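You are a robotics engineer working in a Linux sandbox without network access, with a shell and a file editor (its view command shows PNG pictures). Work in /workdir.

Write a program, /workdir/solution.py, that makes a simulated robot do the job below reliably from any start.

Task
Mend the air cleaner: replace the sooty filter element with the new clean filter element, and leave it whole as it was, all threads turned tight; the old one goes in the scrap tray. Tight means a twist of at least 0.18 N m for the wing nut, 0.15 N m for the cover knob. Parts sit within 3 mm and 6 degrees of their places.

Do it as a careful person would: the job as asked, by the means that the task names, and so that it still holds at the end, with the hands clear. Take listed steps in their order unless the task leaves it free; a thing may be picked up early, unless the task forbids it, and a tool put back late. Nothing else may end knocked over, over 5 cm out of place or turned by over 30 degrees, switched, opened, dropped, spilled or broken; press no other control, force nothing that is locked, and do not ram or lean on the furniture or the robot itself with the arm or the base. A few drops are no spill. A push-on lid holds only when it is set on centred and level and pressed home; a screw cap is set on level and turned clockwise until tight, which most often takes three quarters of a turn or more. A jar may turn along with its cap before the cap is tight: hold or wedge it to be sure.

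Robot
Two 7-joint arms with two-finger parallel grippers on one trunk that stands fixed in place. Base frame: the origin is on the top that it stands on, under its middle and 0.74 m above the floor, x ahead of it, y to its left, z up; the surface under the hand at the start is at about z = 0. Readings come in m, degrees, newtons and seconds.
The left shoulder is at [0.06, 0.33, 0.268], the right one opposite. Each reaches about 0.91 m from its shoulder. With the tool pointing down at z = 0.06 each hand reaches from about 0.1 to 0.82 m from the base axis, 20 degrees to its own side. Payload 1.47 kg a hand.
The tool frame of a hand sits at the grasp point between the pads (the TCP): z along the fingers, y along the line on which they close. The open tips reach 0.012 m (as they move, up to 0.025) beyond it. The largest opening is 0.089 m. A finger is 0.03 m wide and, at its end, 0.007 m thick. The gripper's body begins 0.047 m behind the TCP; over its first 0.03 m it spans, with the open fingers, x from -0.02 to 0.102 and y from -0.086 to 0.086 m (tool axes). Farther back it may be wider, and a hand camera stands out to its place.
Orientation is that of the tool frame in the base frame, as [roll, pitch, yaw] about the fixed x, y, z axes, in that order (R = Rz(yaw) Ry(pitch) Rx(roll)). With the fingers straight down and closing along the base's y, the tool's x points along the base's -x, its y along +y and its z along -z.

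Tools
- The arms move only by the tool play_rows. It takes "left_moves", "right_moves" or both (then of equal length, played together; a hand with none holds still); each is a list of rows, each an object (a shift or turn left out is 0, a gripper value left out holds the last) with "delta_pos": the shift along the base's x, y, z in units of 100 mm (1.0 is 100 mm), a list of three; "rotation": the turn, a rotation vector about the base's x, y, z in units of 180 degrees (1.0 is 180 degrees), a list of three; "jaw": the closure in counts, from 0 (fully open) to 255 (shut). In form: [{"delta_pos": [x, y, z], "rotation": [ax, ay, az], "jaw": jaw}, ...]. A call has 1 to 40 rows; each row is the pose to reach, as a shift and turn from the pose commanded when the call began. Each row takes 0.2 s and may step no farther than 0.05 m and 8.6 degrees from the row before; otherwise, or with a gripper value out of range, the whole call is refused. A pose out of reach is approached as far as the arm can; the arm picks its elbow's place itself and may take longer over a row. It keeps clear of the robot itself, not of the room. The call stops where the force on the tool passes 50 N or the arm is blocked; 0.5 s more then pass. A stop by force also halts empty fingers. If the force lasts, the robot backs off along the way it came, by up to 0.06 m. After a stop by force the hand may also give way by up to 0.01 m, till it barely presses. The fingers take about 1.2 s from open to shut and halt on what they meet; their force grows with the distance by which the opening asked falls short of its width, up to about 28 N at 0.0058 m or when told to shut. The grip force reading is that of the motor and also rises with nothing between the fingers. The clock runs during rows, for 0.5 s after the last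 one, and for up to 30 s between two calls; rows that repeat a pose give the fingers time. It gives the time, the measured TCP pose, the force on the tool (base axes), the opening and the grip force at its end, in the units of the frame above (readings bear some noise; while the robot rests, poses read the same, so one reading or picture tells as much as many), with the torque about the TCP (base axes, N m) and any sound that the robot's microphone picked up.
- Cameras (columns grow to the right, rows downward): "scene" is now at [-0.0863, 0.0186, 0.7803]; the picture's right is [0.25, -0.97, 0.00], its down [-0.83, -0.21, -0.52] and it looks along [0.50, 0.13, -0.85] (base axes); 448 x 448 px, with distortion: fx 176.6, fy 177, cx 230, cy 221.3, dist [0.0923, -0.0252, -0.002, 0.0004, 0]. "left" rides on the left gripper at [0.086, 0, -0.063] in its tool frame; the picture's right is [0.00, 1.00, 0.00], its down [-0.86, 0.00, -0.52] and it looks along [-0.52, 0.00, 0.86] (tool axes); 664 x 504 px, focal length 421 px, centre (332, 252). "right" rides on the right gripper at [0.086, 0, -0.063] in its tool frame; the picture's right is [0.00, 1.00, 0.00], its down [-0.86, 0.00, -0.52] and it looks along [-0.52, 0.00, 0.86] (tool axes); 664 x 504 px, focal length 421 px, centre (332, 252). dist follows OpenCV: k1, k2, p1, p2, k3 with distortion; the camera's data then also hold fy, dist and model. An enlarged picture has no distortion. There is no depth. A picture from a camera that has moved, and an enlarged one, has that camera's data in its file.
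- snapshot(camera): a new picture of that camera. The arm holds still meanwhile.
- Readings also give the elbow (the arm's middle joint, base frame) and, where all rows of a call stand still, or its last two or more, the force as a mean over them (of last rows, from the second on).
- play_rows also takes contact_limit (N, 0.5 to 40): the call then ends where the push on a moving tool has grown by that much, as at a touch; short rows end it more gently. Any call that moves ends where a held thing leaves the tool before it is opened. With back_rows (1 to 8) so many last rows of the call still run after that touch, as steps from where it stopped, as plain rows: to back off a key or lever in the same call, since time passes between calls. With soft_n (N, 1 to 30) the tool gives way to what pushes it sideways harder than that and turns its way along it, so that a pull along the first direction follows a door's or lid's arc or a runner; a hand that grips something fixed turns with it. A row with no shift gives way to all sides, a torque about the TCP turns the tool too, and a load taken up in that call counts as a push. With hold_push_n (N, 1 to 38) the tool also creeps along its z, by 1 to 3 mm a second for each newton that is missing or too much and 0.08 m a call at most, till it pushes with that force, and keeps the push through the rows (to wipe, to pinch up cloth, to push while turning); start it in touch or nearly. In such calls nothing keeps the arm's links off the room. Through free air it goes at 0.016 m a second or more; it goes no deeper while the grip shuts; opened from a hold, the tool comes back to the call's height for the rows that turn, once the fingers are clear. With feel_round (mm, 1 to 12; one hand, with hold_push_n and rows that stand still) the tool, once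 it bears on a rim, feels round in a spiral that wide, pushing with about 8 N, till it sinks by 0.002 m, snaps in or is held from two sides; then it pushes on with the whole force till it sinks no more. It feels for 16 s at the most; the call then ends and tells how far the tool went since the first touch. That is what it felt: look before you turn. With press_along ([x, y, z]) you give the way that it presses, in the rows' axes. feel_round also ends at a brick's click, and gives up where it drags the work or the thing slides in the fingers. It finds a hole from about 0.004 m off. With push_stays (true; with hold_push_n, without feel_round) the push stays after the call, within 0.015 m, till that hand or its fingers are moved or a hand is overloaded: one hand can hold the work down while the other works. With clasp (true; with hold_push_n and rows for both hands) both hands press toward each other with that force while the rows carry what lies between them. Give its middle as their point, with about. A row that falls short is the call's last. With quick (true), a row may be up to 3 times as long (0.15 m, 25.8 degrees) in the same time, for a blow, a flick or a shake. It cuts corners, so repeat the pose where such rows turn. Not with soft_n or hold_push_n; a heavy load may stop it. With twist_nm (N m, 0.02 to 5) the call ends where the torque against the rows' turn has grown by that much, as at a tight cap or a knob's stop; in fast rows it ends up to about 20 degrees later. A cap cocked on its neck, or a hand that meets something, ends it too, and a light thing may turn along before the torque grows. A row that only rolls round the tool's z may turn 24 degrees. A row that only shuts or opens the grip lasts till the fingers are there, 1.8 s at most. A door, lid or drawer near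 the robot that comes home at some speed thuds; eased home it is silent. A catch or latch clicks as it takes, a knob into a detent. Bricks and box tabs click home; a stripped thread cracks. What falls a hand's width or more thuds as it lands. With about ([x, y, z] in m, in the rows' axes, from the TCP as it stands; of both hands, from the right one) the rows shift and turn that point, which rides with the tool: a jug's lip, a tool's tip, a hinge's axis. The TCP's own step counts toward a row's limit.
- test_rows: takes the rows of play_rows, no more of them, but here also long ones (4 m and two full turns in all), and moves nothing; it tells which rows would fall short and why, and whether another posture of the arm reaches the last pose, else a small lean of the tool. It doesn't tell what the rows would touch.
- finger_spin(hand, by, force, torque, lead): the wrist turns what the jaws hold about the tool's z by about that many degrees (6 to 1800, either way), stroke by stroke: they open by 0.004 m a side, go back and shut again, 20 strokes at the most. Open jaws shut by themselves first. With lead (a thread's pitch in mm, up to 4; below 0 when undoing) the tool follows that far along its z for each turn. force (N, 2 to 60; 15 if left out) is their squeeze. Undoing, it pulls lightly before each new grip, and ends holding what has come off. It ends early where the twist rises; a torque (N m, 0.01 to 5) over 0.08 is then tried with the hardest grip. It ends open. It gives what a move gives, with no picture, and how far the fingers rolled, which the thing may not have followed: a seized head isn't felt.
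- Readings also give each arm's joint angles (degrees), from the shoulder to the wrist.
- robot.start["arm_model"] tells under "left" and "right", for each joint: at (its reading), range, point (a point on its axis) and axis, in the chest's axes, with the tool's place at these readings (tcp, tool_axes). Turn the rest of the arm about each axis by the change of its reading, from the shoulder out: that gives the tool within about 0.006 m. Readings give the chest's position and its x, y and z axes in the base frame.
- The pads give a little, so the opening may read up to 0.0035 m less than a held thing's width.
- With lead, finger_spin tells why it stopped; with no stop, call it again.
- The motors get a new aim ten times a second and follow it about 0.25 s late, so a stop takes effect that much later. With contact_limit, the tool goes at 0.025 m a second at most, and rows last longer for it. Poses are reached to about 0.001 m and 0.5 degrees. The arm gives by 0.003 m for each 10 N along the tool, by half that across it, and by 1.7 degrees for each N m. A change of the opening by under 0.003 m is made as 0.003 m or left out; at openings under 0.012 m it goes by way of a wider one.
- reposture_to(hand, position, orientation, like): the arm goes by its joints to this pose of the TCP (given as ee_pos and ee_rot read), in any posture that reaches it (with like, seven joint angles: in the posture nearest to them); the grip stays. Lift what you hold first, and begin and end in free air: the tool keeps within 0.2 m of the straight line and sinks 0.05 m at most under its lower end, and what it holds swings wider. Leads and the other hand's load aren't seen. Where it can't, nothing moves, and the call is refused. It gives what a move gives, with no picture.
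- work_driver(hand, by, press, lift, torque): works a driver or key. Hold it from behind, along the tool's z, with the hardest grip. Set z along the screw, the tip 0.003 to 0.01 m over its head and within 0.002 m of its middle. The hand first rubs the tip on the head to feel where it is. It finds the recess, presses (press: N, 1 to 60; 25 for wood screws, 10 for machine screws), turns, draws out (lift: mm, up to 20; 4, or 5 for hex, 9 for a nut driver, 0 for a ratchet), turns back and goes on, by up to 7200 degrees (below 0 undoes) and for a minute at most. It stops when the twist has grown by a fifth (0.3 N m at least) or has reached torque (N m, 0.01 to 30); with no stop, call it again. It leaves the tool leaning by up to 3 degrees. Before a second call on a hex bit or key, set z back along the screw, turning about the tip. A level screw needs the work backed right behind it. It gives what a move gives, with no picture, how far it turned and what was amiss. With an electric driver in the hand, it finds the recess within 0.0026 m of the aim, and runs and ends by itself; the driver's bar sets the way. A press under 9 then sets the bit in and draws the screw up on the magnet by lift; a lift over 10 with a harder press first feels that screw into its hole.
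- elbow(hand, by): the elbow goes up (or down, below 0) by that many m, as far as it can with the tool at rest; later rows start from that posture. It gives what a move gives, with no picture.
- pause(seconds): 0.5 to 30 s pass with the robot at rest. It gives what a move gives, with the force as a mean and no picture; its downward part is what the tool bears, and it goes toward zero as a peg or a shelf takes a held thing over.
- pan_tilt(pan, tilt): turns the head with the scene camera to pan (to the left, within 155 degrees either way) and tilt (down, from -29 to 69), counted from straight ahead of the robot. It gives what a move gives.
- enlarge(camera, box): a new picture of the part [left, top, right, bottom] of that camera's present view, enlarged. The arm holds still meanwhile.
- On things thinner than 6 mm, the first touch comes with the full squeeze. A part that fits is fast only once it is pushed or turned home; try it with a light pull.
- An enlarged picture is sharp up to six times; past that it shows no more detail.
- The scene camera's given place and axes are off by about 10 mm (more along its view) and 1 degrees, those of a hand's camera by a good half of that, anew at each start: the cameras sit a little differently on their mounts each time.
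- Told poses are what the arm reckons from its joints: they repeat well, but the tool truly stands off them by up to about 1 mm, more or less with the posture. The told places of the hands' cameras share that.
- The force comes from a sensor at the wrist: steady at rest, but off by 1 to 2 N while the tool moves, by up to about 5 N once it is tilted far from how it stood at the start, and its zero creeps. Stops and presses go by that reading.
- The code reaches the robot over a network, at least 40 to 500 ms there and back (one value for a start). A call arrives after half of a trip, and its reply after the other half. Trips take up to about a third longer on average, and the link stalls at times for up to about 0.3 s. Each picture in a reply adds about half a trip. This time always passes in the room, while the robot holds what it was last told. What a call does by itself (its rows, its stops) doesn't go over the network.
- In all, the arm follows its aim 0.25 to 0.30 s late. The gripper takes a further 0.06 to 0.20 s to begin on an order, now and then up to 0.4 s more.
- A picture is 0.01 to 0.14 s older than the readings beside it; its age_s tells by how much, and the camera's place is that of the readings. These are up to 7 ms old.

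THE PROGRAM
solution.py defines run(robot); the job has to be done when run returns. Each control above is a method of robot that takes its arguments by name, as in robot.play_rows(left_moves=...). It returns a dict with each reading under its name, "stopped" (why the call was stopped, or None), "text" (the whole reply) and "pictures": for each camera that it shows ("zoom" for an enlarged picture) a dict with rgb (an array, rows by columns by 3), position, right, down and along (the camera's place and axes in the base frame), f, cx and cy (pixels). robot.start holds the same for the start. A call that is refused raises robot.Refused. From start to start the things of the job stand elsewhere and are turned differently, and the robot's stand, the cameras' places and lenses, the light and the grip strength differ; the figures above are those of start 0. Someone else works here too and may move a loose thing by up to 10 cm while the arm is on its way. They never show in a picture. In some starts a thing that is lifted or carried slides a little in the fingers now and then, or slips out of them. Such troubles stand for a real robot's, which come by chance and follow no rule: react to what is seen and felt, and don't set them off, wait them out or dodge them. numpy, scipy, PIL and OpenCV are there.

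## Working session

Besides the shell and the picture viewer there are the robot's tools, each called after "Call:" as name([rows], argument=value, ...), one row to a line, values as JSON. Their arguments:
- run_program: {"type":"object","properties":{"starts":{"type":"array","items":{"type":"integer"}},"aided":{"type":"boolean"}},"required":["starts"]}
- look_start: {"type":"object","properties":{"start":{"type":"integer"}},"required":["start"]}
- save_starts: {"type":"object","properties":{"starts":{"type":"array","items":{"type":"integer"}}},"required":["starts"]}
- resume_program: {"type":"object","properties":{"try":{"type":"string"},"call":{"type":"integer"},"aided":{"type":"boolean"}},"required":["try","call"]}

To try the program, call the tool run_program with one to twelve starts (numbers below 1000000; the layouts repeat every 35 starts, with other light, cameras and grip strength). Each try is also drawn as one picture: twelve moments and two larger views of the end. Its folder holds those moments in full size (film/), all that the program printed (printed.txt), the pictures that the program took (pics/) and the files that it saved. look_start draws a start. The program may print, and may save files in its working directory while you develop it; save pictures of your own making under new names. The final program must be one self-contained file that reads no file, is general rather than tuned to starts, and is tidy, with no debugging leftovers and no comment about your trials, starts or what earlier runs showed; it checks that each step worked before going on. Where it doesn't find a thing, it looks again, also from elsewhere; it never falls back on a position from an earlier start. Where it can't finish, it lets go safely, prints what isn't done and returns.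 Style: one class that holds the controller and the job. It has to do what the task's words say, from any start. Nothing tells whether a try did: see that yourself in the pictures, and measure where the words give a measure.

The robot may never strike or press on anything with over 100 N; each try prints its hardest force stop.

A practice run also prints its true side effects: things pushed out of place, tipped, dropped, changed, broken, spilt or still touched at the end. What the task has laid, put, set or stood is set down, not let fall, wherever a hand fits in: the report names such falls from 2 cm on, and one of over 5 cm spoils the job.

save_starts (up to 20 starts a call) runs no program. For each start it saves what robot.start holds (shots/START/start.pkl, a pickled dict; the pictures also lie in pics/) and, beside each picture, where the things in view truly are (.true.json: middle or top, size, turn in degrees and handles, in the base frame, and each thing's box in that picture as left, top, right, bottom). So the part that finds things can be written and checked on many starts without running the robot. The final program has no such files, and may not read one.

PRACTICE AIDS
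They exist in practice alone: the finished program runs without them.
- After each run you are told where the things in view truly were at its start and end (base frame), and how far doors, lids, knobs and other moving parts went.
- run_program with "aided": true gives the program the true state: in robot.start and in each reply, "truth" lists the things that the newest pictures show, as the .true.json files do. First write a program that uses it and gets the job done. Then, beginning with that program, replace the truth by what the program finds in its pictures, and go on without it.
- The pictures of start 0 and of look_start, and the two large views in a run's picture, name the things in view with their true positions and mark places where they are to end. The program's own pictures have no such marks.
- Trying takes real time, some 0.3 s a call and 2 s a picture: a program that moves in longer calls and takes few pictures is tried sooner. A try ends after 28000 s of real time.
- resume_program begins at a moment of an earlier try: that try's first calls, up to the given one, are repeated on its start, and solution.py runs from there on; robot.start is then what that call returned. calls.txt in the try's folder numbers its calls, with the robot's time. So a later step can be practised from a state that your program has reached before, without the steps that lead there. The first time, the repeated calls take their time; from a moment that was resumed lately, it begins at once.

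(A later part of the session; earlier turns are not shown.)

```bash
cd /workdir; sed -n 40,205p src/20_motion.py
```

```text
        return float(np.degrees(np.arccos(np.clip(pose[2, 2], -1, 1))))

    @staticmethod
    def tip_reach(width):
        """How far the finger tips reach beyond the grasp point at this opening."""
        return float(np.interp(width, [0.015, 0.03, 0.045, 0.06, 0.075, OPEN],
                               [0.0255, 0.0251, 0.0239, 0.0213, 0.0173, 0.0124]))

    # ------------------------------------------------------------------ model of the arms

    def build_arm(self, hand):
        model, start = self.robot.start["arm_model"][hand], self.robot.start
        chest = np.eye(4)
        chest[:3, :3], chest[:3, 3] = np.transpose(start["chest axes"]), start["chest position"]
        axes = np.array(model["axis"]) @ chest[:3, :3].T
        axes /= np.linalg.norm(axes, axis=1)[:, None]
        cross = np.cross(np.eye(3), axes[:, None])
        arm = self.arms[hand] = {
            "at": np.radians(model["at"]), "range": np.radians(model["range"]), "axes": axes,
            "points": self.apply(chest, model["point"]), "cross": cross, "cross2": cross @ cross,
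            "tcp": self.apply(chest, model["tcp"]),
            "tool": chest[:3, :3] @ np.transpose(model["tool_axes"])}
        arm["range"][[3, 5], 0] = np.radians([38, 0])
        turns, shifts = self.links(hand, np.radians([[0, 0, 0, 180, 0, 0, 0]]))
        balls = [(link, turns[0, link].T @ (arm["points"][1] + centre * [1, -SIDE[hand], 1]
                                            - shifts[0, link]), radius)
                 for link, first, last, radius, count in ARM_BALLS
                 for centre in np.linspace(first, last, count)]
        arm["link"], arm["centres"], arm["radii"] = (np.array(column) for column in zip(*balls))

    def links(self, hand, postures):
        """Turn and shift of every link, for a batch of postures."""
        arm = self.arms[hand]
        angles = (postures - arm["at"])[:, :, None, None]
        own = np.eye(3) + np.sin(angles) * arm["cross"] + (1 - np.cos(angles)) * arm["cross2"]
        steps = arm["points"][:, :, None] - own @ arm["points"][:, :, None]
        turns, shifts = np.empty((len(postures), 8, 3, 3)), np.zeros((len(postures), 8, 3))
        turns[:, 0] = np.eye(3)
        for joint in range(7):
            shifts[:, joint + 1] = shifts[:, joint] + (turns[:, joint] @ steps[:, joint])[..., 0]
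            turns[:, joint + 1] = turns[:, joint] @ own[:, joint]
        return turns, shifts

    def tools(self, hand, postures):
        """The tool's pose in each posture."""
        turns, shifts = self.links(hand, postures)
        poses = np.tile(np.eye(4), (len(postures), 1, 1))
        poses[:, :3, :3] = turns[:, 7] @ self.arms[hand]["tool"]
        poses[:, :3, 3] = turns[:, 7] @ self.arms[hand]["tcp"] + shifts[:, 7]
        return poses

    def step_towards(self, hand, postures, stations):
        """The smallest joint motion towards each station, which is the one that the arm takes."""
        arm = self.arms[hand]
        turns, shifts = self.links(hand, postures)
        tcp = turns[:, 7] @ arm["tcp"] + shifts[:, 7]
        axes = (turns[:, :7] @ arm["axes"][:, :, None])[..., 0]
        points = (turns[:, :7] @ arm["points"][:, :, None])[..., 0] + shifts[:, :7]
        jacobian = np.concatenate([np.cross(axes, tcp[:, None] - points), axes], axis=2)
        wanted = Rotation.from_euler("ZYX", stations[:, 3:], degrees=True).as_matrix() * [1, -1, -1]
        twist = Rotation.from_matrix(wanted @ (turns[:, 7] @ arm["tool"]).transpose(0, 2, 1))
        error = np.concatenate([stations[:, :3] - tcp, twist.as_rotvec()], axis=1)
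        gram = jacobian.transpose(0, 2, 1) @ jacobian + 1e-5 * np.eye(6)
        step = (jacobian @ np.linalg.solve(gram, error[:, :, None]))[..., 0]
        step /= np.maximum(1, np.abs(step).max(axis=1) / 0.7)[:, None]
        return postures + step, np.linalg.norm(error[:, :3], axis=1)

    def postures_at(self, hand, stations, count):
        """Random postures at each station, and the station that each is for."""
        index = np.repeat(np.arange(len(stations)), count)
        goals = stations[index]
        spread = np.radians([0, 40, 75, 25, 30, 25, 120])
        postures = WORKING[0] + spread * self.random.normal(size=(len(goals), 7))
        away = goals[:, :2] - self.arms[hand]["points"][1, :2]
        postures[:, 0] = np.arctan2(away[:, 1], away[:, 0]) * self.arms[hand]["axes"][0, 2]
        postures[:, 0] -= postures[:, 2]
        for _ in range(14):
            postures, error = self.step_towards(hand, postures, goals)
        postures = self.wrap(postures - WORKING[0], 2 * np.pi) + WORKING[0]
        low, high = self.arms[hand]["range"].T
        good = (error < 5e-4) & np.all((postures > low) & (postures < high), axis=1)
        good &= np.abs(postures[:, 4]) < 1.8
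        return postures[good], index[good]

    def hand_balls(self, width, load=None):
        """The hand at this opening, with what it holds, as balls in the tool frame."""
        reach, balls = self.tip_reach(width), list(HAND_BALLS)
        for side in (1, -1):
            balls += [(0, side * (0.044 + width / 3), -0.062, 0.017),
                      (0, side * (width / 2 + 0.007), reach - 0.042, 0.016),
                      (0.009, side * (width / 2 + 0.003), reach - 0.007, 0.007),
                      (-0.009, side * (width / 2 + 0.003), reach - 0.007, 0.007)]
        if load:
            name, pose = load
            length, breadth, height = PARTS[name]["size"]
            radius = min(breadth, height + 0.01) / 2
            spread = [np.linspace(radius - half, half - radius, 3 if half > 1.5 * radius else 1)
                      for half in (length / 2, breadth / 2)]
            balls += [(*self.apply(pose, (x, y, min(radius, height / 2))), 0.9 * radius)
                      for x, y in itertools.product(*spread)]
        return np.array(balls)

    def balls(self, hand, postures, tool_balls):
        arm = self.arms[hand]
        turns, shifts = self.links(hand, postures)
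        link = np.concatenate([arm["link"], np.full(len(tool_balls), 7)])
        local = np.concatenate([arm["centres"], tool_balls[:, :3] @ arm["tool"].T + arm["tcp"]])
        centres = np.concatenate([local[link == k] @ turns[:, k].transpose(0, 2, 1)
                                  + shifts[:, k, None] for k in range(8)], axis=1)
        return centres, np.concatenate([arm["radii"], tool_balls[:, 3]]), link

    def balls_now(self, hand, posture=None):
        posture = self.posture(hand) if posture is None else posture
        centres, radii, link = self.balls(hand, posture[None], self.hand_balls(self.width(hand)))
        return centres[0], radii, link

    # ------------------------------------------------------------------ clearance

    def room(self, ignore=(), held=()):
        """The mast and all known things as rounded boxes: pose, half sizes, rounding."""
        boxes = [(self.frame(*centre, pitch=lean), half, rounding)
                 for centre, half, rounding, lean in MAST]
        mounted = self.mounted() if "cleaner" in set(self.things) - set(ignore) else []
        for name, pose in (*self.things.items(), *mounted, *held):
            if name not in ignore:
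                boxes += [(pose @ self.frame(*centre, roll=lean), half, rounding)
                          for centre, half, rounding, lean in self.boxes_of(name)]
        return boxes

    @staticmethod
    def boxes_of(name):
        if "boxes" in PARTS[name]:
            return PARTS[name]["boxes"]
        length, breadth, height = PARTS[name]["size"]
        return [((0, 0, height / 2), (length / 2, breadth / 2, height / 2), 0.0, 0)]

    @staticmethod
    def box_distance(points, box):
        pose, half, rounding = box
        local = (points - pose[:3, 3].astype(points.dtype)) @ pose[:3, :3].astype(points.dtype)
        outside = np.maximum(np.abs(local) - np.asarray(half, points.dtype), 0)
        return np.sqrt(np.einsum("...i,...i->...", outside, outside)) - rounding

    @staticmethod
    def ball_gaps(centres, radii, others, other_radii):
        squares = (np.einsum("...i,...i->...", centres, centres)[..., None]
                   + np.einsum("...i,...i->...", others, others)[..., None, :]
                   - 2 * centres @ np.swapaxes(others, -1, -2))
        gaps = np.sqrt(np.maximum(squares, 0)) - (radii[:, None] + other_radii).astype(np.float32)
        return gaps.reshape(len(centres), -1).min(axis=1)

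    def clearance(self, hand, postures, tool_balls, ignore=(), other_posture=None):
        """The least gap to the room and the robot in each posture; joint limits count as gaps."""
        centres, radii, link = self.balls(hand, postures, tool_balls)
        centres = centres.astype(np.float32)
        low, high = self.arms[hand]["range"].T
        gaps = np.minimum(postures - low, high - postures) * [0.1, 0.1, 0.1, 0.2, 0.1, 0.1, 0.1]
        gap = gaps.min(axis=1) - 0.002
        moving, far, near = link >= 2, link >= 5, link <= 3
        flat = np.ascontiguousarray(centres[:, moving])
        for box in self.room(ignore):
            gap = np.minimum(gap, (self.box_distance(flat, box) - radii[moving]).min(axis=1))
        body = np.arange(len(link)) < len(self.arms[hand]["link"]) + len(HAND_BALLS)
        lowest = centres[..., 2] - radii - np.interp(link, [4, 5, 7], [0.08, 0.05, 0.01])
        gap = np.minimum(gap, lowest[:, moving & body].min(axis=1))
        gap = np.minimum(gap, self.ball_gaps(centres[:, far], radii[far],
```

```bash
cd /workdir; cat src/60_taking.py src/80_job.py src/90_run.py
```

```text
    # ------------------------------------------------------------------ taking parts

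    def upright(self, pose, z=0.0):
        return self.frame(*pose[:2, 3], z, self.yaw_of(pose))

    def place_of(self, name):
        return self.things["cleaner"] @ self.stack[name] if name in self.stack else self.things[name]

    def forget(self, name):
        (self.stack if name in self.stack else self.things).pop(name)

    def grip(self, name, yaw=0.0, lean=0.0):
        """The grip on a standing part with this turn and lean of the hand. An upright one is best,
        and so is the one with which the part came off the cleaner."""
        part = PARTS[name]
        height = part["grip"] - PADS + 0.013 * abs(np.sin(np.radians(lean)))
        pads = self.frame(part.get("slack", 0) * lean / 60, 0, height, 0, lean, 180)
        change = abs(self.wrap(yaw - self.grasps.get(name, yaw)))
        return Grip(self.frame(yaw=yaw) @ pads @ self.frame(z=-PADS), part["span"], part["opening"],
                    abs(lean) / 12 + (0 if change < 1 else 4 if change > 179 else 30))

    def backed_off(self, station, distance):
        """The station that lies back from this one on the steepest way between the jaws."""
        across = self.tool_frame(station)[:3, 1]
        way = UP[:3] - across * across[2]
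        return station + np.append(distance * way / np.linalg.norm(way), np.zeros(3))

    def grasp_paths(self, name, pose, leans=UPRIGHT):
        """For each way to take a part, the stations that the hand has to pass, and its grip."""
        threaded = name in self.stack and "twist" in PARTS[name]
        if name in self.things and self.fallen(pose):
            grips = self.pinches(name, pose)
        else:
            pose = self.upright(pose, pose[2, 3])
            yaws = np.arange(0, 360, 15) - self.yaw_of(pose) if threaded else PARTS[name]["yaws"]
            grips = [self.grip(name, yaw, lean) for yaw, lean in itertools.product(yaws, leans)]
        if not grips:
            return np.zeros((0, 3, 6)), grips
        foot = self.lowest(name, pose)
        low = np.array([self.station_at(pose @ grip.pose) for grip in grips])
        high = low + UP * (CLEAR_Z - foot if foot > ALOFT else 0.08)
        near = np.array([self.backed_off(station, 0.045) for station in low])
        stops = (high, near, low, low + HALF_TURN, high + HALF_TURN)
        return np.stack(stops[:5 if threaded else 3], axis=1), grips

    def in_the_way(self, name):
        """What the hand can't keep clear of when it takes a part."""
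        return name, *self.surroundings(name, self.place_of(name))[1]

    def effort(self, hand, paths, opening, ignore):
        """How awkward the best of these paths is for an arm; infinite if it can follow none."""
        choices = self.best_postures(hand, paths, self.hand_balls(opening), ignore,
                                     other_posture=self.rests.get(self.other(hand)))
        return choices[0][2] if choices else np.inf

    def effort_to_take(self, hand, name, leans=UPRIGHT):
        paths, grips = self.grasp_paths(name, self.place_of(name), leans)
        if not grips:
            return np.inf
        return self.effort(hand, paths, max(grip.opening for grip in grips), self.in_the_way(name))

    def sight_cleaner(self, view):
        """Measure the cleaner anew, since the arm's reckoning varies a little with its posture."""
        pose, merit = self.measure([view], [("cleaner", np.eye(4))], self.things["cleaner"],
                                   (0.003, 0.003, 0.002, 0.6, 0, 0), self.mounted() + view["held"])
        if merit > 0.5:
            self.things["cleaner"] = self.upright(pose)

    def sight_on_cleaner(self, view, name):
        """Measure the uppermost part on the cleaner; tell whether it shows about at its seat."""
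        self.refine_mount(view["hand"], [view])
        self.sight_cleaner(view)
        others = [(other, pose) for other, pose in self.mounted() if other != name]
        threaded = "twist" in PARTS[name]
        reach = ((0.0005, 0.0005, 0.005, PARTS[name]["period"] / 2, 0, 0) if threaded
                 else (0.004, 0.004, 0.005, 8, 3, 3))
        pose, merit = self.measure([view], [(name, np.eye(4))], self.place_of(name), reach, others,
                                   ("cleaner",))
        if merit > SURE:
            self.note_mounted(name, pose)
        return merit > SURE

    def note_mounted(self, name, pose):
        """Note how a part sits on the cleaner. A threaded one can only be somewhere on the stud."""
        pose = np.linalg.inv(self.things["cleaner"]) @ pose
        if "twist" in PARTS[name]:
            pose = self.frame(z=max(pose[2, 3], PARTS[name]["seat"] - 0.0005), yaw=self.yaw_of(pose))
        self.stack[name] = pose

    def sight_on_table(self, view, name):
        """Measure a loose thing; tell whether it shows about where and as it is expected."""
        last = self.things[name]
        base = self.upright(last, last[2, 3])
        lie = np.linalg.inv(base) @ last
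        turn = PARTS[name]["period"] / 2 if "twist" in PARTS[name] and not self.fallen(last) else 20
        around, ignore = self.surroundings(name, last)
        pose, merit = self.measure([view], [(name, lie)], base, (0.016, 0.016, 0.0015, turn, 0, 0),
                                   around + view["held"], ignore)
        if merit > SURE:
            self.things[name] = self.upright(pose, last[2, 3]) @ lie
        return merit > SURE

    def line_up(self, hand, name, leans):
        """Bring the open hand over a part and look. Returns the path and the grip, or two None."""
        blind = []
        for _ in range(3):
            paths, grips = self.grasp_paths(name, self.place_of(name), leans)
            if not grips:
                break
            prices = np.array([grip.price for grip in grips], float)
            for yaw in blind:
                prices += 10 * (np.abs(self.wrap(paths[:, 0, 3] - yaw)) < 50)
            k = self.approach(hand, paths, max(grip.opening for grip in grips),
                              self.in_the_way(name), prices)
            if k is None:
                break
            self.set_jaws(hand, grips[k].opening)
            view, here = self.look(hand), self.station(hand)
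            if (self.sight_on_cleaner if name in self.stack else self.sight_on_table)(view, name):
                for path, grip in zip(*self.grasp_paths(name, self.place_of(name), leans)):
                    if (np.abs(self.wrap(path[0, 3:] - here[3:])).sum() < 7.5
                            and np.linalg.norm(path[0, :2] - here[:2]) < 0.012):
                        return path, grip
            else:
                blind.append(here[3])
                if name in self.things or len(blind) == 2:
                    self.find(hand, name)
        return None, None

    def take(self, hand, name, leans):
        """Grasp a part and lift it, off its thread if it has one; tell whether the hand has it."""
        path, grip = self.line_up(hand, name, leans)
        if path is None:
            return False
        part, on_cleaner = PARTS[name], name in self.stack
        self.spans[hand] = grip.span
        self.move(hand, path[0])
        self.move(hand, path[1] + UP * on_cleaner * max(0, 0.215 - path[1, 2]))
        self.move(hand, path[2], step=0.005, contact_limit=6)
        taken = np.linalg.norm(self.station(hand)[:3] - path[2, :3]) < 0.003
        if taken and on_cleaner and "twist" in part:
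            taken, grip = self.unscrew(hand, name), self.grip(name)
        elif taken:
            self.set_jaws(hand, grip.span - 0.005 if "soft" in part else 0.0)
            taken = self.feels(hand)
        if not taken:
            self.let_go(hand, grip.opening, path[0, 2])
            return False
        if on_cleaner and "twist" not in part:
            self.grasps.setdefault(name, self.yaw_of(grip.pose))
        self.loads[hand] = name, np.linalg.inv(grip.pose)
        self.forget(name)
        self.move_to_height(hand, path[0, 2], step=0.01)
        self.check_load()
        return True

    def feels(self, hand):
        """Whether the jaws press on something of the right breadth; in doubt, they feel twice."""
        for _ in range(2):
            if (-0.008 < self.width(hand) - self.spans[hand] < 0.005
                    and self.state[hand + "_grip_force"] > 0.6):
                return True
            self.call("pause", seconds=0.5)
        return False

    def holder(self):
        return next((hand for hand in SIDE if self.loads[hand]), None)

    def check_load(self):
        if self.holder() and not self.feels(self.holder()):
            raise self.Slipped

    def askew(self, hand):
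        """Whether the load sits otherwise in the jaws than it does in a plain upright grip."""
        name, held = self.loads[hand]
        grip = np.linalg.inv(held)
        sag = grip[2, 3] - PARTS[name]["grip"]
        return np.hypot(*grip[:2, 3]) > 0.006 or not -0.006 < sag < 0.012 or self.tilt_of(grip @ FLIP) > 8

    def sight_load(self, hand, view):
        """Measure how the load sits in the jaws, which may squeeze it flatter."""
        name, held = self.loads[hand]
        squeeze = np.diag([1, self.width(hand) / self.spans[hand] if "soft" in PARTS[name] else 1, 1, 1])
        best = SURE
        for play in sorted({3, PARTS[name].get("play", 3)}):
            pose, merit = self.measure([view], [(name, squeeze @ FLIP @ held)], view["tool"] @ FLIP,
                                       (0.008, 0.0015, 0.012, play, 12, 0))
            if merit > best:
                best, view["held"] = merit, [(name, pose @ FLIP @ held)]
                self.loads[hand] = name, np.linalg.inv(view["tool"]) @ pose @ FLIP @ held
            if merit > 0.75:
                break

    def carry(self, hand, paths, ignore=(), prices=0.0):
        """Take the load to the start of one of the paths and see how it sits in the jaws there.
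        Returns the path's number and the view, or two None."""
        k = self.approach(hand, paths, ignore=ignore, prices=prices)
        self.check_load()
        if k is None:
            return None, None
        view = self.look(hand)
        self.sight_load(hand, view)
        return k, view

    # ------------------------------------------------------------------ the job

    def effort_to_scrap(self, hand):
        paths = self.drop_paths(self.grip("old element").pose, self.tray_poses())
        return self.effort(hand, paths, ELEMENT["opening"], ("tray",))

    def choose_hand(self):
        """The arm that has the easier work at the cleaner and can do the most without help."""
        costs = {}
        for hand in SIDE:
            costs[hand] = sum(min(self.effort_to_take(hand, name), 200) for name in ("nut", "sleeve"))
            costs[hand] += min(self.effort_to_take(hand, "new element"), DETOUR)
            costs[hand] += min(self.effort_to_scrap(hand), DETOUR)
            costs[hand] += 2 * max(0, 10 - len(self.spots([hand], "cover")))
        return min(costs, key=costs.get)

    def choose_taker(self, name, hand, setbacks):
        """Which hand is to take a part that this one needs, and how it may lean; None if no hand
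        can get at it."""
        efforts = {}
        for way in itertools.product((hand, self.other(hand)),
                                     [UPRIGHT] if name in self.stack else [UPRIGHT, LEANS]):
            taker, leans = way
            extra = DETOUR + (taker not in self.mounts) + 2 * (leans == LEANS) if efforts else 0
            extra += 0.7 * DETOUR * setbacks[way]
            if extra < min(efforts.values(), default=np.inf):
                efforts[way] = self.effort_to_take(taker, name, leans) + extra
        return min(efforts, key=efforts.get) if min(efforts.values()) < np.inf else None

    def pick_up(self, name, hand, way, setbacks):
        """Take a part in the chosen way. If there is none, look at it closely, and then drag it."""
        if way:
            self.take_turn(way[0])
            if self.take(way[0], name, way[1]):
                return
            self.shun(self.place_of(name))
        elif name in self.things:
            if setbacks[None] and self.lowest(name, self.things[name]) < ALOFT:
                self.drag(name)
            else:
                self.take_turn(hand)
                self.find(hand, name)
        setbacks[way] += 1
        if setbacks.total() > 8:
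            raise RuntimeError(f"the {name} could not be taken")

    def transfer(self, name, hand, deliver=None):
        """Have a hand take a part and deliver it, or just see to it that it could. The other hand
        passes on what is out of its reach, and takes over if it keeps failing."""
        setbacks, failures = Counter(), 0
        for _ in range(24):
            try:
                if not self.holder():
                    way = self.choose_taker(name, hand, setbacks)
                    if way == (hand, UPRIGHT) and not deliver and not self.fallen(self.place_of(name)):
                        return
                    self.pick_up(name, hand, way, setbacks)
                if deliver and self.loads[hand] and deliver(hand):
                    return
                if self.holder():
                    failures += 1
                    hand = hand if failures % 4 else self.other(hand)
                    if not (deliver and self.loads[hand]) or failures % 4 == 2:
                        self.set_aside(self.holder(), hand)
                        setbacks.clear()
            except self.Slipped:
                self.find_slipped(self.holder())
        raise RuntimeError(f"the {name} could not be moved to its place")

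    def mend(self):
        self.survey()
        for hand in SIDE:
            self.rest(hand)
        hand = self.choose_hand()
        for name in reversed(AS_FOUND[1:]):
            self.transfer(name, hand, self.set_aside)
        self.transfer("new element", hand)
        efforts = {arm: self.effort_to_scrap(arm) + DETOUR * (arm != hand) for arm in SIDE}
        self.transfer("old element", min(efforts, key=efforts.get), self.scrap)
        self.undone.remove("old element")
        for name in AS_LEFT:
            self.transfer(name, hand, self.fit)
            self.undone.remove(name)
        for hand in SIDE:
            self.rest(hand)

    def give_up(self, reason):
        """Say what isn't done, set down whatever is held and take the hands away."""
        print(f"Not finished: {reason}. Not put in place: {', '.join(self.undone) or 'nothing'}.")
        for hand in SIDE:
            with contextlib.suppress(self.robot.Refused, self.Slipped, RuntimeError):
                if self.loads[hand]:
                    self.set_aside(hand)
            with contextlib.suppress(self.robot.Refused, self.Slipped):
                if self.loads[hand]:
                    height = self.station(hand)[2]
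                    self.move_to_height(hand, 0.02, step=0.005, contact_limit=4)
                    self.let_go(hand, self.spans[hand] + 0.016, height)
                self.rest(hand)


def run(robot):
    job = AirCleanerJob(robot)
    try:
        job.mend()
    except (RuntimeError, robot.Refused) as trouble:
        job.give_up(trouble)
```

```bash
cd /workdir; cat src/40_survey.py; cat /tmp/a.txt /tmp/b.txt | cut -c1-200 | head -120; ps aux | grep python | head
```

```text
    # ------------------------------------------------------------------ survey

    def mirrored(self, hand, stations):
        return np.array([self.plumb(x, SIDE[hand] * y, z, SIDE[hand] * yaw) for x, y, z, yaw in stations])

    def resting(self, hand):
        return hand in self.rests and np.abs(self.posture(hand) - self.rests[hand]).max() < 0.02

    def rest(self, hand):
        """Park an arm at its own side."""
        if not self.resting(hand) and self.swing_to(hand, self.mirrored(hand, RESTS), RESTING):
            self.rests[hand] = self.posture(hand)

    def glance_back(self, hand):
        """Turn the wrist alone till the camera looks at the table between the arms."""
        station, posture = self.station(hand), self.posture(hand)
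        yaw = np.degrees(np.arctan2(station[1] / 2, station[0] - 0.1))
        posture[6] = self.wrap(posture[6] - np.radians(yaw - station[3]), 2 * np.pi)
        self.reposture(hand, self.plumb(*station[:3], yaw), posture)
        return self.look(hand)

    def outlooks(self, stations):
        """Look at the table from these stations with each hand in turn."""
        views = []
        for hand in SIDE:
            self.rest(self.other(hand))
            for station in self.mirrored(hand, stations):
                if self.swing_to(hand, [station]):
                    views.append(self.look(hand))
        return views

    def take_stock(self, views, names):
        """Search the views anew for these things; tell whether all of them were found."""
        self.things.clear()
        for name in names:
            facing = self.things.get("cleaner") if name == "leaflet" else None
            pose, score = self.search(name, views, facing=facing)
            if score > PARTS[name]["score"]:
                self.things[name] = pose
        return len(self.things) == len(names)

    def survey(self):
        """Find what stands on the table. The arms swing only once the tall things are known."""
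        views = [self.view_of(hand, self.robot.start["pictures"][hand]) for hand in SIDE]
        views += [self.glance_back(hand) for hand in SIDE]
        self.take_stock(views, ("cleaner", "leaflet"))
        for hand in sorted(SIDE, key=lambda hand: -SIDE[hand] * self.station(hand)[1]):
            self.rest(hand)
            views.append(self.look(hand))
        for stations in OUTLOOKS:
            views += self.outlooks(stations)
            if self.take_stock(views, ("cleaner", "leaflet", "tray", "new element")):
                break
        for name in ("cleaner", "tray", "new element"):
            if name not in self.things:
                raise RuntimeError(f"the {name} was not found")
        self.bare = self.bare_table(views)
        self.outline_table()

    def look_from_above(self, hand, pose, height, earlier, aside=0.0):
        """A clear view of a place, if the hand can get one, from another side than the earlier ones."""
        options, prices, room = [], [], self.room()
        for yaw, back, rise in itertools.product(range(0, 360, 30), (0.03, 0.12), (0, 0.08)):
            x, y, _ = pose[:3, 3] + self.apply(self.frame(yaw=yaw), (back, aside, 0))
            apart = [abs(self.wrap(yaw - self.yaw_of(view["tool"]))) for view in earlier]
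            options.append([self.plumb(x, y, height + rise, yaw)])
            sight = np.linspace(self.apply(self.tool_frame(options[-1][0]), self.lenses[hand]), pose[:3, 3], 20)
            screened = np.min([self.box_distance(sight[:17], box) for box in room], axis=0) < 0.012
            prices.append(30 * (back + rise) + 0.15 * (120 - min([120, *apart])) + 3 * screened.sum())
        return [] if self.approach(hand, options, prices=prices) is None else [self.look(hand)]

    # ------------------------------------------------------------------ calibration

    def mounted(self):
        """The parts on the cleaner with their poses."""
        return [(name, self.things["cleaner"] @ pose) for name, pose in self.stack.items()]

    def calibrate(self, hand):
        """Learn how a camera truly sits on its hand, from views of the cleaner from three sides
        and from two right over it, half a turn apart."""
        self.set_jaws(hand, OPEN)
        views = []
        for height, aside in ((0.32, 0.07), (0.32, -0.07), (0.24, 0.0)):
            views += self.look_from_above(hand, self.things["cleaner"], height, views, aside)
        for reach in (COARSE, FINE):
            self.sightings[hand] = []
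            if self.refine_mount(hand, views, reach) < 2:
                raise RuntimeError(f"the {hand} camera gets no clear views of the cleaner")
        over = [self.plumb(*self.things["cleaner"][:2, 3], 0.24, yaw) for yaw in range(0, 360, 15)]
        if self.approach(hand, [(station, station + HALF_TURN) for station in over]) is not None:
            views = [self.look(hand)]
            self.roll(hand, 180)
            self.refine_mount(hand, [*views, self.look(hand)])

    def refine_mount(self, hand, views, reach=FINE):
        """Add what these views show of the cleaner to the camera's sightings, and tell their count."""
        group = [("cleaner", np.eye(4))]
        group += [(name, pose) for name, pose in self.stack.items() if name == "cover" and reach == COARSE]
        for view in views:
            pose, merit = self.measure([view], group, self.things["cleaner"], reach, self.mounted())
            if merit > SURE:
                points, normals = self.shown_edges(view, self.free_range(view, ("cleaner",)),
                                                   group, pose, self.mounted(), 250)
                camera = {key: view[key] for key in ("told", "focal", "middle", "dist", "rays")}
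                self.sightings[hand].append((camera, points, normals,
                                             self.project(view, self.apply(pose, points))))
        if len(self.sightings[hand]) > 1:
            self.fit_mount(hand)
        return len(self.sightings[hand])

    def fit_mount(self, hand):
        """The camera's mount and the cleaner's pose that explain all sightings best."""
        cleaner = self.things["cleaner"]
        spread = np.array([0.008, 0.008, 0.008, 0.7, 0.7, 0.7, 0.03, 0.03, 20])

        def unpack(numbers):
            x, y, yaw = numbers[6:] * spread[6:]
            return self.frame(*numbers[:6] * spread[:6]), cleaner @ self.frame(x, y, 0, yaw)

        def errors(numbers):
            mount, pose = unpack(numbers)
            misses = [(self.project(camera, self.apply(pose, points), camera["told"] @ mount) - pixels)
                      * normals for camera, points, normals, pixels in self.sightings[hand]]
            return np.append(np.concatenate(misses).sum(axis=1), numbers)

        numbers = least_squares(errors, np.ones(9) / 2, diff_step=0.02).x
        self.mounts[hand], self.things["cleaner"] = unpack(numbers)

    def take_turn(self, hand):
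        """Give one arm the room, and have its camera calibrated."""
        self.rest(self.other(hand))
        if self.resting(hand):
            self.swing_to(hand, self.mirrored(hand, STANDBY))
        if hand not in self.mounts:
            self.calibrate(hand)

    # ------------------------------------------------------------------ room on the table

    @staticmethod
    def grid():
        return [np.arange(WORK_AREA[k], WORK_AREA[k + 2], CELL) for k in (0, 1)]

    def cells(self):
        return np.stack([*np.meshgrid(*self.grid()), np.zeros_like(self.bare)], axis=-1)

    def bare_table(self, views):
        """How surely the views show bare wood in each cell; 0.4 where they show nothing."""
        return self.layer(views, [self.free_range(view) for view in views], "wood", *self.grid(), 0)

    def outline_table(self):
        """Take the table's top to be the hull of the bare wood that joins the cleaner or the tray.
        A part is easily lost near its edge and behind the leaflet, where the next bench begins."""
        bare = cv2.erode((self.bare > 0.6).astype(np.uint8), np.ones((3, 3), np.uint8))
        labels = cv2.connectedComponents(bare)[1]
        near = (self.distances(self.things["cleaner"]) < 0.17) | (self.distances(self.things["tray"]) < 0.12)
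        own = np.isin(labels, labels[near]) * bare
        if not own.any():
            raise RuntimeError("no bare table was found round the cleaner")
        hull = cv2.convexHull(cv2.findNonZero(own))
        top = cv2.fillConvexPoly(own, hull, 1)
        self.brink = self.ramp(CELL * cv2.distanceTransform(top, cv2.DIST_L2, 5), 0.15, 0) ** 2
        if "leaflet" in self.things:
            leaflet, cells = self.things["leaflet"], self.cells()
            behind = self.box_distance(cells, (leaflet @ self.frame(y=0.1), (0.21, 0.13, 1), 0))
            self.brink = np.maximum(self.brink, 0.6 * self.ramp(behind, 0.06, 0))
            yaw = self.yaw_of(leaflet) + self.wrap(cv2.minAreaRect(hull)[2] - self.yaw_of(leaflet), 90)
            table = self.frame(*self.things["cleaner"][:3, 3], yaw)
            edge = self.apply(np.linalg.inv(table), cells[top > 0])[:, 1].max()
            self.things["next bench"] = table @ self.frame(y=edge + 0.16)

    @staticmethod
    def at(table_map, points):
        """What a map of the table holds under some points."""
        squares = np.round((np.asarray(points)[..., :2] - WORK_AREA[:2]) / CELL).astype(int)
        columns, rows = np.moveaxis(np.clip(squares, 0, np.subtract(table_map.shape[::-1], 1)), -1, 0)
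        return table_map[rows, columns]

    def note_table(self, view):
        self.bare = np.clip(self.bare + 1.2 * (self.bare_table([view]) - 0.4), 0, 1)

    def distances(self, pose):
        return np.linalg.norm(self.cells()[..., :2] - pose[:2, 3], axis=-1)

    def shun(self, pose):
        """Set nothing down at this place any more."""
        self.bare[self.distances(pose) < 0.04] = 0

    def leeway(self, name):
        """For each cell, how much room would be left round a part that is set down there."""
        cells = self.cells()
        bare = cv2.medianBlur(self.bare.astype(np.float32), 3) > 0.6
        room = CELL * (cv2.distanceTransform(bare.astype(np.uint8), cv2.DIST_L2, 5) - 0.5)
        for other, pose in self.things.items():
            length, breadth, _ = PARTS[other]["size"]
            spare = 0.035 if other == "new element" else 0.01
            room = np.minimum(room, self.box_distance(cells, (pose, (length / 2, breadth / 2, 1), spare)))
        return room - PARTS[name]["size"][0] / 2

    def spots(self, hands, name):
        """Free places for a part within easy reach of these hands, with their prices, best first."""
        cells, leeway = self.cells(), self.leeway(name)
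        prices = 12 * self.distances(self.things["cleaner"]) + 5 * self.brink
        prices += 150 * np.maximum(0, 0.045 - leeway)
        prices[leeway < 0.012] = np.inf
        for hand in hands:
            reach = np.linalg.norm(cells[..., :2] - self.arms[hand]["points"][1, :2], axis=-1)
            prices += 60 * np.maximum(0, np.abs(reach - 0.42) - 0.15)
            prices[np.abs(reach - 0.42) > 0.23] = np.inf
        spots = []
        while len(spots) < 24 and np.isfinite(prices.min()):
            best = np.unravel_index(prices.argmin(), prices.shape)
            spots.append((cells[best], prices[best]))
            prices[np.linalg.norm(cells - cells[best], axis=-1) < 0.055] = np.inf
        return spots
106 11 l yaw -135 z 0.24 old [-1.8  0.7 -0.7] new [-0.7 -0.6 -0.1] m 0.87
106 14 l yaw   -1 z 0.30 old [-0.8 -2.  -0.3] new [-0.3 -0.5  0.3] m 0.84
106 17 l yaw  180 z 0.24 old [-0.9  1.1 -0.6] new [-1.2 -0.6  0.3] m 0.91
106 20 l yaw  -46 z 0.24 old [-1.3 -1.7 -0.5] new [-0.2 -0.7  0.2] m 0.87
106 23 l yaw  -91 z 0.26 old [-2.3 -0.6 -0.6] new [-0.8 -0.6  0.1] m 0.91
106 29 l yaw  -91 z 0.27 old [-2.  -0.5 -0.7] new [-0.6 -0.6  0.1] m 0.83
106 33 l yaw  -90 z 0.27 old [-2.2 -0.6 -0.7] new [-0.6 -0.6 -0.2] m 0.94 new element [-0.1 -0.2 -1.3] [-0.5 -0.1 -0.4]
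106 34 l yaw  -90 z 0.23 old [-2.2 -0.5 -0.8] new [-0.7 -0.5  0. ] m 0.83
106 36 l yaw  -90 z 0.26 old [-2.  -0.7 -0.7] new [-0.5 -0.7 -0. ] m 0.87 sleeve [ 0.5  0.1 -0.4] [0.1 0.3 0.5]
106 37 l yaw  -90 z 0.23 old [-2.1 -0.7 -0.9] new [-0.7 -0.7 -0.1] m 0.86
106 39 l yaw  -45 z 0.24 old [-1.6 -1.8 -0.5] new [-0.6 -0.8  0.1] m 0.87 plate [ 0.4  0.2 -1.4] [ 0.   0.4 -0.4]
106 40 l yaw  -47 z 0.24 old [-1.7 -1.8 -0.4] new [-0.6 -0.9  0.2] m 0.87 plate [ 0.2 -0.4 -1.4] [-0.2 -0.2 -0.4]
106 41 l yaw  -45 z 0.23 old [-1.5 -1.9 -0.7] new [-0.5 -0.8  0. ] m 0.88
106 43 l yaw   -1 z 0.24 old [-0.3 -2.3 -0.6] new [-0.3 -0.8  0.3] m 0.90 nut [1.4 0.1 0.1] [0.9 0.3 1.1]
106 44 l yaw  -70 z 0.23 old [-2.3 -1.2 -0.6] new [-0.9 -0.6  0.1] m 0.90
106 46 l yaw   -1 z 0.30 old [-0.7 -2.3 -0.3] new [-0.5 -0.8  0.4] m 0.84 cover [1.2 0.1 0.1] [0.6 0.4 1.1]
106 47 l yaw   -1 z 0.23 old [-0.  -2.4 -0.7] new [-0.2 -0.7  0.2] m 0.89
106 49 l yaw  -31 z 0.24 old [-1.  -2.2 -0.6] new [-0.4 -0.8  0.1] m 0.92 knob [-0.3 -0.6 -1.4] [-0.7 -0.4 -0.4]
106 50 l yaw  -67 z 0.26 old [-2.1 -1.3 -0.5] new [-0.7 -0.6 -0. ] m 0.92
110 11 l yaw  165 z 0.24 old [-1.1 -1.2 -1. ] new [-0.1 -0.3 -0.5] m 0.87
110 14 l yaw  -90 z 0.30 old [ 1.  -0.2 -0.4] new [-0.3  0.   0.1] m 0.81
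110 17 l yaw  165 z 0.24 old [-1.  -0.7 -1.4] new [-0.2  0.2 -0.3] m 0.92
110 20 l yaw -135 z 0.24 old [ 0.  -1.1 -1.3] new [-0.3 -0.1 -0.3] m 0.84
110 23 l yaw -135 z 0.26 old [ 0.3 -1.1 -1.3] new [-0.2 -0.1 -0.2] m 0.85
110 30 l yaw -135 z 0.27 old [ 0.4 -0.7 -1.4] new [-0.2  0.3 -0.3] m 0.81
110 34 l yaw -135 z 0.27 old [ 0.5 -1.  -1.4] new [-0.   0.1 -0.3] m 0.91 new element [ 0.9 -0.8 -1.8] [ 0.1 -0.2 -0.4]
110 35 l yaw -134 z 0.23 old [-0.  -1.  -1.2] new [-0.3 -0.  -0. ] m 0.84
110 37 l yaw   45 z 0.26 old [-1.1  0.9 -1. ] new [-0.6 -0.2 -0. ] m 0.89 sleeve [ 1.5 -0.3 -0.3] [0.7 0.3 1.2]
110 38 l yaw   45 z 0.23 old [-0.8  1.1 -1.2] new [-0.4  0.   0.1] m 0.90
110 40 l yaw -134 z 0.24 old [ 0.5 -1.  -1.2] new [-0.   0.1 -0.2] m 0.88 plate [ 1.2 -0.5 -2.3] [ 0.5  0.1 -0.8]
110 41 l yaw -135 z 0.23 old [ 0.2 -0.8 -1.6] new [-0.2  0.3 -0.3] m 0.87
110 43 l yaw  -74 z 0.24 old [ 1.1 -0.1 -1.4] new [-0.1 -0.  -0.2] m 0.90 nut [ 0.7  0.  -1.3] [0.4 0.6 0.5]
110 44 l yaw -143 z 0.23 old [ 0.2 -0.9 -1.7] new [-0.1  0.2 -0.5] m 0.84
110 46 l yaw  -90 z 0.30 old [ 1.5  0.1 -0.9] new [ 0.2  0.3 -0.1] m 0.84 cover [ 1.1 -0.2 -2.1] [ 0.4  0.6 -0.5]
110 47 l yaw  -90 z 0.23 old [ 0.9 -0.2 -1. ] new [-0.3  0.2  0. ] m 0.88
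110 49 l yaw  -59 z 0.24 old [ 1.   0.4 -1.1] new [-0.2  0.1  0.1] m 0.85 knob [ 0.  -0.3 -2.3] [-0.6  0.4 -0.8]
110 50 l yaw -105 z 0.26 old [ 0.6 -0.6 -0.9] new [-0.4  0.  -0.1] m 0.89
114 15 l yaw  150 z 0.24 old [ 0.6  2.6 -1.1] new [-1.   0.7  0.1] m 0.92
114 18 l yaw  -46 z 0.30 old [-2.4 -0.4 -0.8] new [-0.5  0.6 -1. ] m 0.67
114 40 l yaw  105 z 0.24 old [ 2.3  1.  -1. ] new [-0.2  0.8  0.1] m 0.89
114 46 l yaw  165 z 0.24 old [-0.   2.5 -1.3] new [-0.8  0.2  0.1] m 0.90
114 47 l yaw  105 z 0.24 old [ 2.3  1.  -1.2] new [-0.2  0.5  0. ] m 0.89
114 48 l yaw -135 z 0.24 old [-2.5  1.4 -0.9] new [-0.6 -0.4  0.4] m 0.86
114 49 l yaw  165 z 0.24 old [ 0.   2.5 -1.2] new [-0.6  0.1  0.2] m 0.90
114 50 l yaw  105 z 0.24 old [ 2.3  0.8 -1. ] new [-0.2  0.2  0.1] m 0.87
114 51 l yaw -135 z 0.24 old [-2.2  1.3 -0.9] new [-0.2 -0.4  0.3] m 0.87
114 52 r yaw   15 z 0.24 old [-0.1  0.1 -0.8] new [-0.2 -0.2 -0.4] m 0.91
114 53 l yaw -105 z 0.24 old [-2.7  0.  -1.3] new [-0.1 -0.3  0.1] m 0.86
114 54 l yaw  165 z 0.24 old [-0.2  2.5 -1.3] new [-0.6  0.1  0. ] m 0.90
114 55 l yaw  105 z 0.24 old [ 2.1  0.7 -1.2] new [-0.3 -0.  -0. ] m 0.89
114 56 r yaw   15 z 0.24 old [-0.  -0.1 -0.8] new [-0.2 -0.3 -0.4] m 0.91
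114 57 l yaw -105 z 0.24 old [-3.   0.1 -1.6] new [-0.2 -0.2 -0. ] m 0.63
114 58 l yaw  165 z 0.24 old [-0.1  2.3 -1.2] new [-0.5 -0.1  0.2] m 0.86
114 59 l yaw  105 z 0.24 old [ 2.3  1.1 -1.2] new [-0.1  0.2 -0. ] m 0.66
114 60 r yaw  105 z 0.24 old [-0.8 -0.  -1.3] new [-0.4 -0.2 -0.7] m 0.68
114 61 r yaw   45 z 0.24 old [-0.4  0.  -0.9] new [-0.4 -0.3 -0.3] m 0.70
114 62 r yaw  -15 z 0.24 old [-0.1 -0.  -1.2] new [-0.4 -0.2 -0.4] m 0.83
114 63 l yaw -135 z 0.24 old [-2.4  1.4 -1. ] new [-0.3 -0.1  0.3] m 0.72
114 64 l yaw  165 z 0.24 old [-0.3  2.4 -1.2] new [-0.7 -0.   0.2] m 0.85
114 65 l yaw  105 z 0.24 old [ 2.   1.  -1.2] new [-0.3  0.1 -0.1] m 0.66
114 66 r yaw   30 z 0.24 old [-0.1  0.2 -0.9] new [-0.2 -0.1 -0.2] m 0.81
114 67 r yaw  105 z 0.24 old [-0.4  0.1 -1.1] new [-0.2 -0.1 -0.3] m 0.68
114 68 r yaw  -45 z 0.24 old [ 0.2 -0.1 -1.3] new [-0.1 -0.1 -0.6] m 0.77
115 11 r yaw   15 z 0.24 old [ 0.2 -0.6 -1. ] new [ 0.6 -0.1 -0.5] m 0.86
115 14 r yaw -180 z 0.30 old [ 1.1 -0.6 -0.5] new [ 0.5 -0.5  0.1] m 0.78
115 17 r yaw   30 z 0.24 old [ 0.5 -0.6 -1.2] new [ 1.  -0.2 -0.2] m 0.84
115 20 r yaw  180 z 0.24 old [ 0.4  0.  -1.4] new [ 0.1 -0.2 -0.2] m 0.88
115 23 r yaw   90 z 0.26 old [ 0.6 -1.  -1.3] new [ 0.5 -0.6 -0.3] m 0.85
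115 26 r yaw   90 z 0.27 old [ 0.5 -0.7 -1.5] new [ 0.4 -0.2 -0.3] m 0.79
115 31 r yaw   90 z 0.27 old [-0.1 -0.2 -1.2] new [-0.2  0.2 -0.2] m 0.86 new element [-0.2  0.3 -1.9] [-0.7  0.8 -0.3]
115 32 r yaw   90 z 0.23 old [ 0.1  0.1 -2. ] new [ 0.1  0.3 -0.6] m 0.83
115 34 r yaw  -90 z 0.26 old [ 0.5 -0.2 -1.4] new [ 0.4 -0.6 -0.3] m 0.80 sleeve [ 0.4 -1.  -1.7] [-0.3 -0.7  0. ]
115 35 r yaw  -90 z 0.23 old [ 0.3  0.1 -1.4] new [ 0.4 -0.2 -0.1] m 0.88
115 37 r yaw -180 z 0.24 old [ 0.3  0.3 -1.3] new [0.  0.2 0.2] m 0.84 plate [ 0.8 -0.7 -1.8] [ 0.1 -0.4 -0.1]
115 38 r yaw -180 z 0.23 old [ 0.5  0.1 -1.3] new [0.3 0.  0.2] m 0.86
115 40 r yaw  180 z 0.24 old [ 0.6  0.1 -1.3] new [0.3 0.  0.2] m 0.85 nut [ 1.5 -0.  -0.1] [0.1 0.4 0.9]
115 41 r yaw  180 z 0.24 old [ 0.7  0.  -1.2] new [ 0.4 -0.   0.3] m 0.86 nut [ 1.4 -0.  -0.5] [1.1 0.3 1.6]
115 42 r yaw   50 z 0.23 old [ 0.4 -0.4 -1.4] new [ 0.5 -0.1 -0.1] m 0.86
115 44 r yaw -180 z 0.30 old [ 0.7  0.2 -0.7] new [0.2 0.3 0.2] m 0.78 cover [ 0.8 -0.5 -1. ] [-0.   0.1  0.7]
115 45 r yaw -180 z 0.23 old [ 0.3  0.5 -1.3] new [0.1 0.4 0.1] m 0.89
115 47 r yaw   75 z 0.24 old [ 0.2 -0.2 -0.8] new [0.1 0.1 0.2] m 0.85 knob [-0.2 -0.6 -1.6] [-0.9 -0.2  0. ]
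115 48 r yaw   30 z 0.26 old [-0.  -0.3 -0.9] new [ 0.3 -0.1  0.2] m 0.75
118 15 l yaw  150 z 0.24 old [ 0.8  1.4 -1.2] new [ 0.1  0.8 -0.4] m 0.93
118 18 l yaw -136 z 0.30 old [ 0.   1.6 -0.3] new [0.  0.5 0.4] m 0.83
118 22 l yaw -141 z 0.30 old [-0.1  1.7 -0.4] new [-0.1  0.7  0.3] m 0.83
118 25 l yaw -105 z 0.24 old [-0.8  0.5 -1.2] new [0.2 0.2 0.1] m 0.86
118 28 l yaw  -46 z 0.24 old [-0.2 -0.8 -1. ] new [0.6 0.1 0.4] m 0.93
118 31 l yaw  -90 z 0.26 old [-0.8  0.1 -1.1] new [0.5 0.1 0.2] m 0.87
118 34 l yaw  -90 z 0.27 old [-0.7  0.7 -1.2] new [0.6 0.5 0.2] m 0.80
118 38 l yaw  -90 z 0.27 old [-0.6  0.4 -1.2] new [0.7 0.4 0. ] m 0.89 new element [ 1.  -0.7 -1.9] [-0.4 -1.  -0.1]
118 39 l yaw  -90 z 0.23 old [-0.8 -0.  -0.9] new [0.5 0.3 0.5] m 0.82
118 45 l yaw  -90 z 0.26 old [-0.6  0.5 -1.1] new [0.8 0.5 0.1] m 0.82 sleeve [ 1.4  0.1 -1. ] [ 0.  -0.2  0.7]
118 49 l yaw  -90 z 0.26 old [-0.6  0.3 -1.1] new [0.8 0.3 0.1] m 0.85 sleeve [ 1.6 -0.6 -0.1] [ 0.3 -0.9  1.6]
118 50 l yaw  -90 z 0.26 old [-0.8  0.3 -0.9] new [0.7 0.3 0.2] m 0.87 sleeve [ 1.2 -0.1 -1.5] [-0.1 -0.4  0.3]
118 57 r yaw   90 z 0.26 old [ 1.   0.1 -0.1] new [ 1.1  0.2 -0.1] m 0.82 sleeve [-0.2 -0.5 -0.2] [-0.1 -0.5 -0.2]
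118 58 r yaw   90 z 0.23 old [ 1.3  0.2 -0.1] new [ 0.9  0.1 -0. ] m 0.87
118 60 l yaw  -45 z 0.24 old [-0.2 -0.5 -0.9] new [0.6 0.5 0.2] m 0.90 plate [ 0.4 -0.7 -2.2] [-0.8 -0.8 -0.5]
118 61 l yaw  -45 z 0.23 old [-0.1 -0.7 -1. ] new [0.6 0.4 0.2] m 0.91
118 63 l yaw   45 z 0.24 old [ 1.5 -0.3 -1.1] new [0.4 0.5 0.2] m 0.91 nut [ 0.6  0.5 -1.6] [-0.3  0.3  0.6]
118 64 l yaw  -20 z 0.23 old [ 0.4 -0.7 -1.3] new [0.6 0.6 0.2] m 0.90
118 73 l yaw -135 z 0.30 old [-0.3  1.2 -0.5] new [0.4 0.1 0.3] m 0.87 cover [ 1.6 -0.  -1.5] [ 0.2 -0.1  0.2]
118 74 l yaw -135 z 0.23 old [-0.7  0.6 -1. ] new [ 0.5 -0.1 -0.1] m 0.88
118 76 l yaw   45 z 0.24 old [ 1.5 -0.3 -1.1] new [ 0.5  0.6 -0.1] m 0.80 knob [-0.   0.2 -2.2] [-1.2 -0.1 -0.3]
118 77 l yaw    1 z 0.25 old [ 0.8 -0.9 -1. ] new [0.7 0.4 0.4] m 0.84
119 11 r yaw   45 z 0.24 old [-0.1 -0.7 -0.9] new [ 0.2 -0.2 -0.4] m 0.92
119 14 r yaw -180 z 0.30 old [ 1.4 -0.5 -0. ] new [ 0.9 -0.5  0.1] m 0.81
119 17 r yaw   15 z 0.24 old [-0.2 -0.5 -1.2] new [ 0.7 -0.3 -0.3] m 0.88
119 20 r yaw -135 z 0.24 old [ 0.4 -0.1 -1.1] new [-0.1 -0.7  0. ] m 0.86
119 23 r yaw   45 z 0.26 old [-0.2 -0.5 -1. ] new [0.4 0.1 0.1] m 0.90
119 26 r yaw   45 z 0.27 old [-0.4 -1.  -1.1] new [ 0.3 -0.3  0. ] m 0.83
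119 30 r yaw   45 z 0.27 old [-0.3 -0.9 -1.1] new [ 0.3 -0.3 -0.1] m 0.91 new element [ 0.8  0.1 -1.9] [ 0.7  0.  -0.3]
119 31 r yaw   45 z 0.23 old [ 0.1 -0.7 -1.4] new [ 0.6 -0.1 -0.1] m 0.86
119 38 r yaw   44 z 0.26 old [-0.4 -0.5 -1.1] new [ 0.2  0.1 -0.1] m 0.90 sleeve [ 1.1  0.6 -1.2] [0.8 0.6 0.4]
119 39 r yaw   44 z 0.23 old [-0.2 -0.7 -1.5] new [ 0.4 -0.1 -0.2] m 0.87
119 41 r yaw   45 z 0.24 old [-0.2 -0.4 -1.2] new [ 0.4  0.2 -0. ] m 0.91 plate [ 1.2  0.  -2.3] [ 1.  -0.1 -0.7]
119 42 r yaw   44 z 0.23 old [-0.1 -0.7 -1.4] new [ 0.5 -0.2 -0.1] m 0.89
119 44 r yaw  165 z 0.24 old [ 0.5 -0.2 -0.8] new [-0.2  0.1  0.2] m 0.88 nut [ 0.8  0.  -1.1] [ 0.5 -0.   0.4]
119 45 r yaw   96 z 0.23 old [ 0.1 -0.4 -1.2] new [0.1 0.1 0. ] m 0.90
119 47 r yaw  180 z 0.30 old [ 0.6 -0.2 -0.3] new [-0.  -0.1  0.1] m 0.79 cover [ 0.6 -0.7 -0.9] [ 0.1 -0.7  0.8]
119 48 r yaw  180 z 0.23 old [ 0.3  0.1 -0.7] new [-0.3  0.2  0.1] m 0.86
agent    12125  0.0  0.0   4320  2672 ?        S    05:56   0:00 grep python
```

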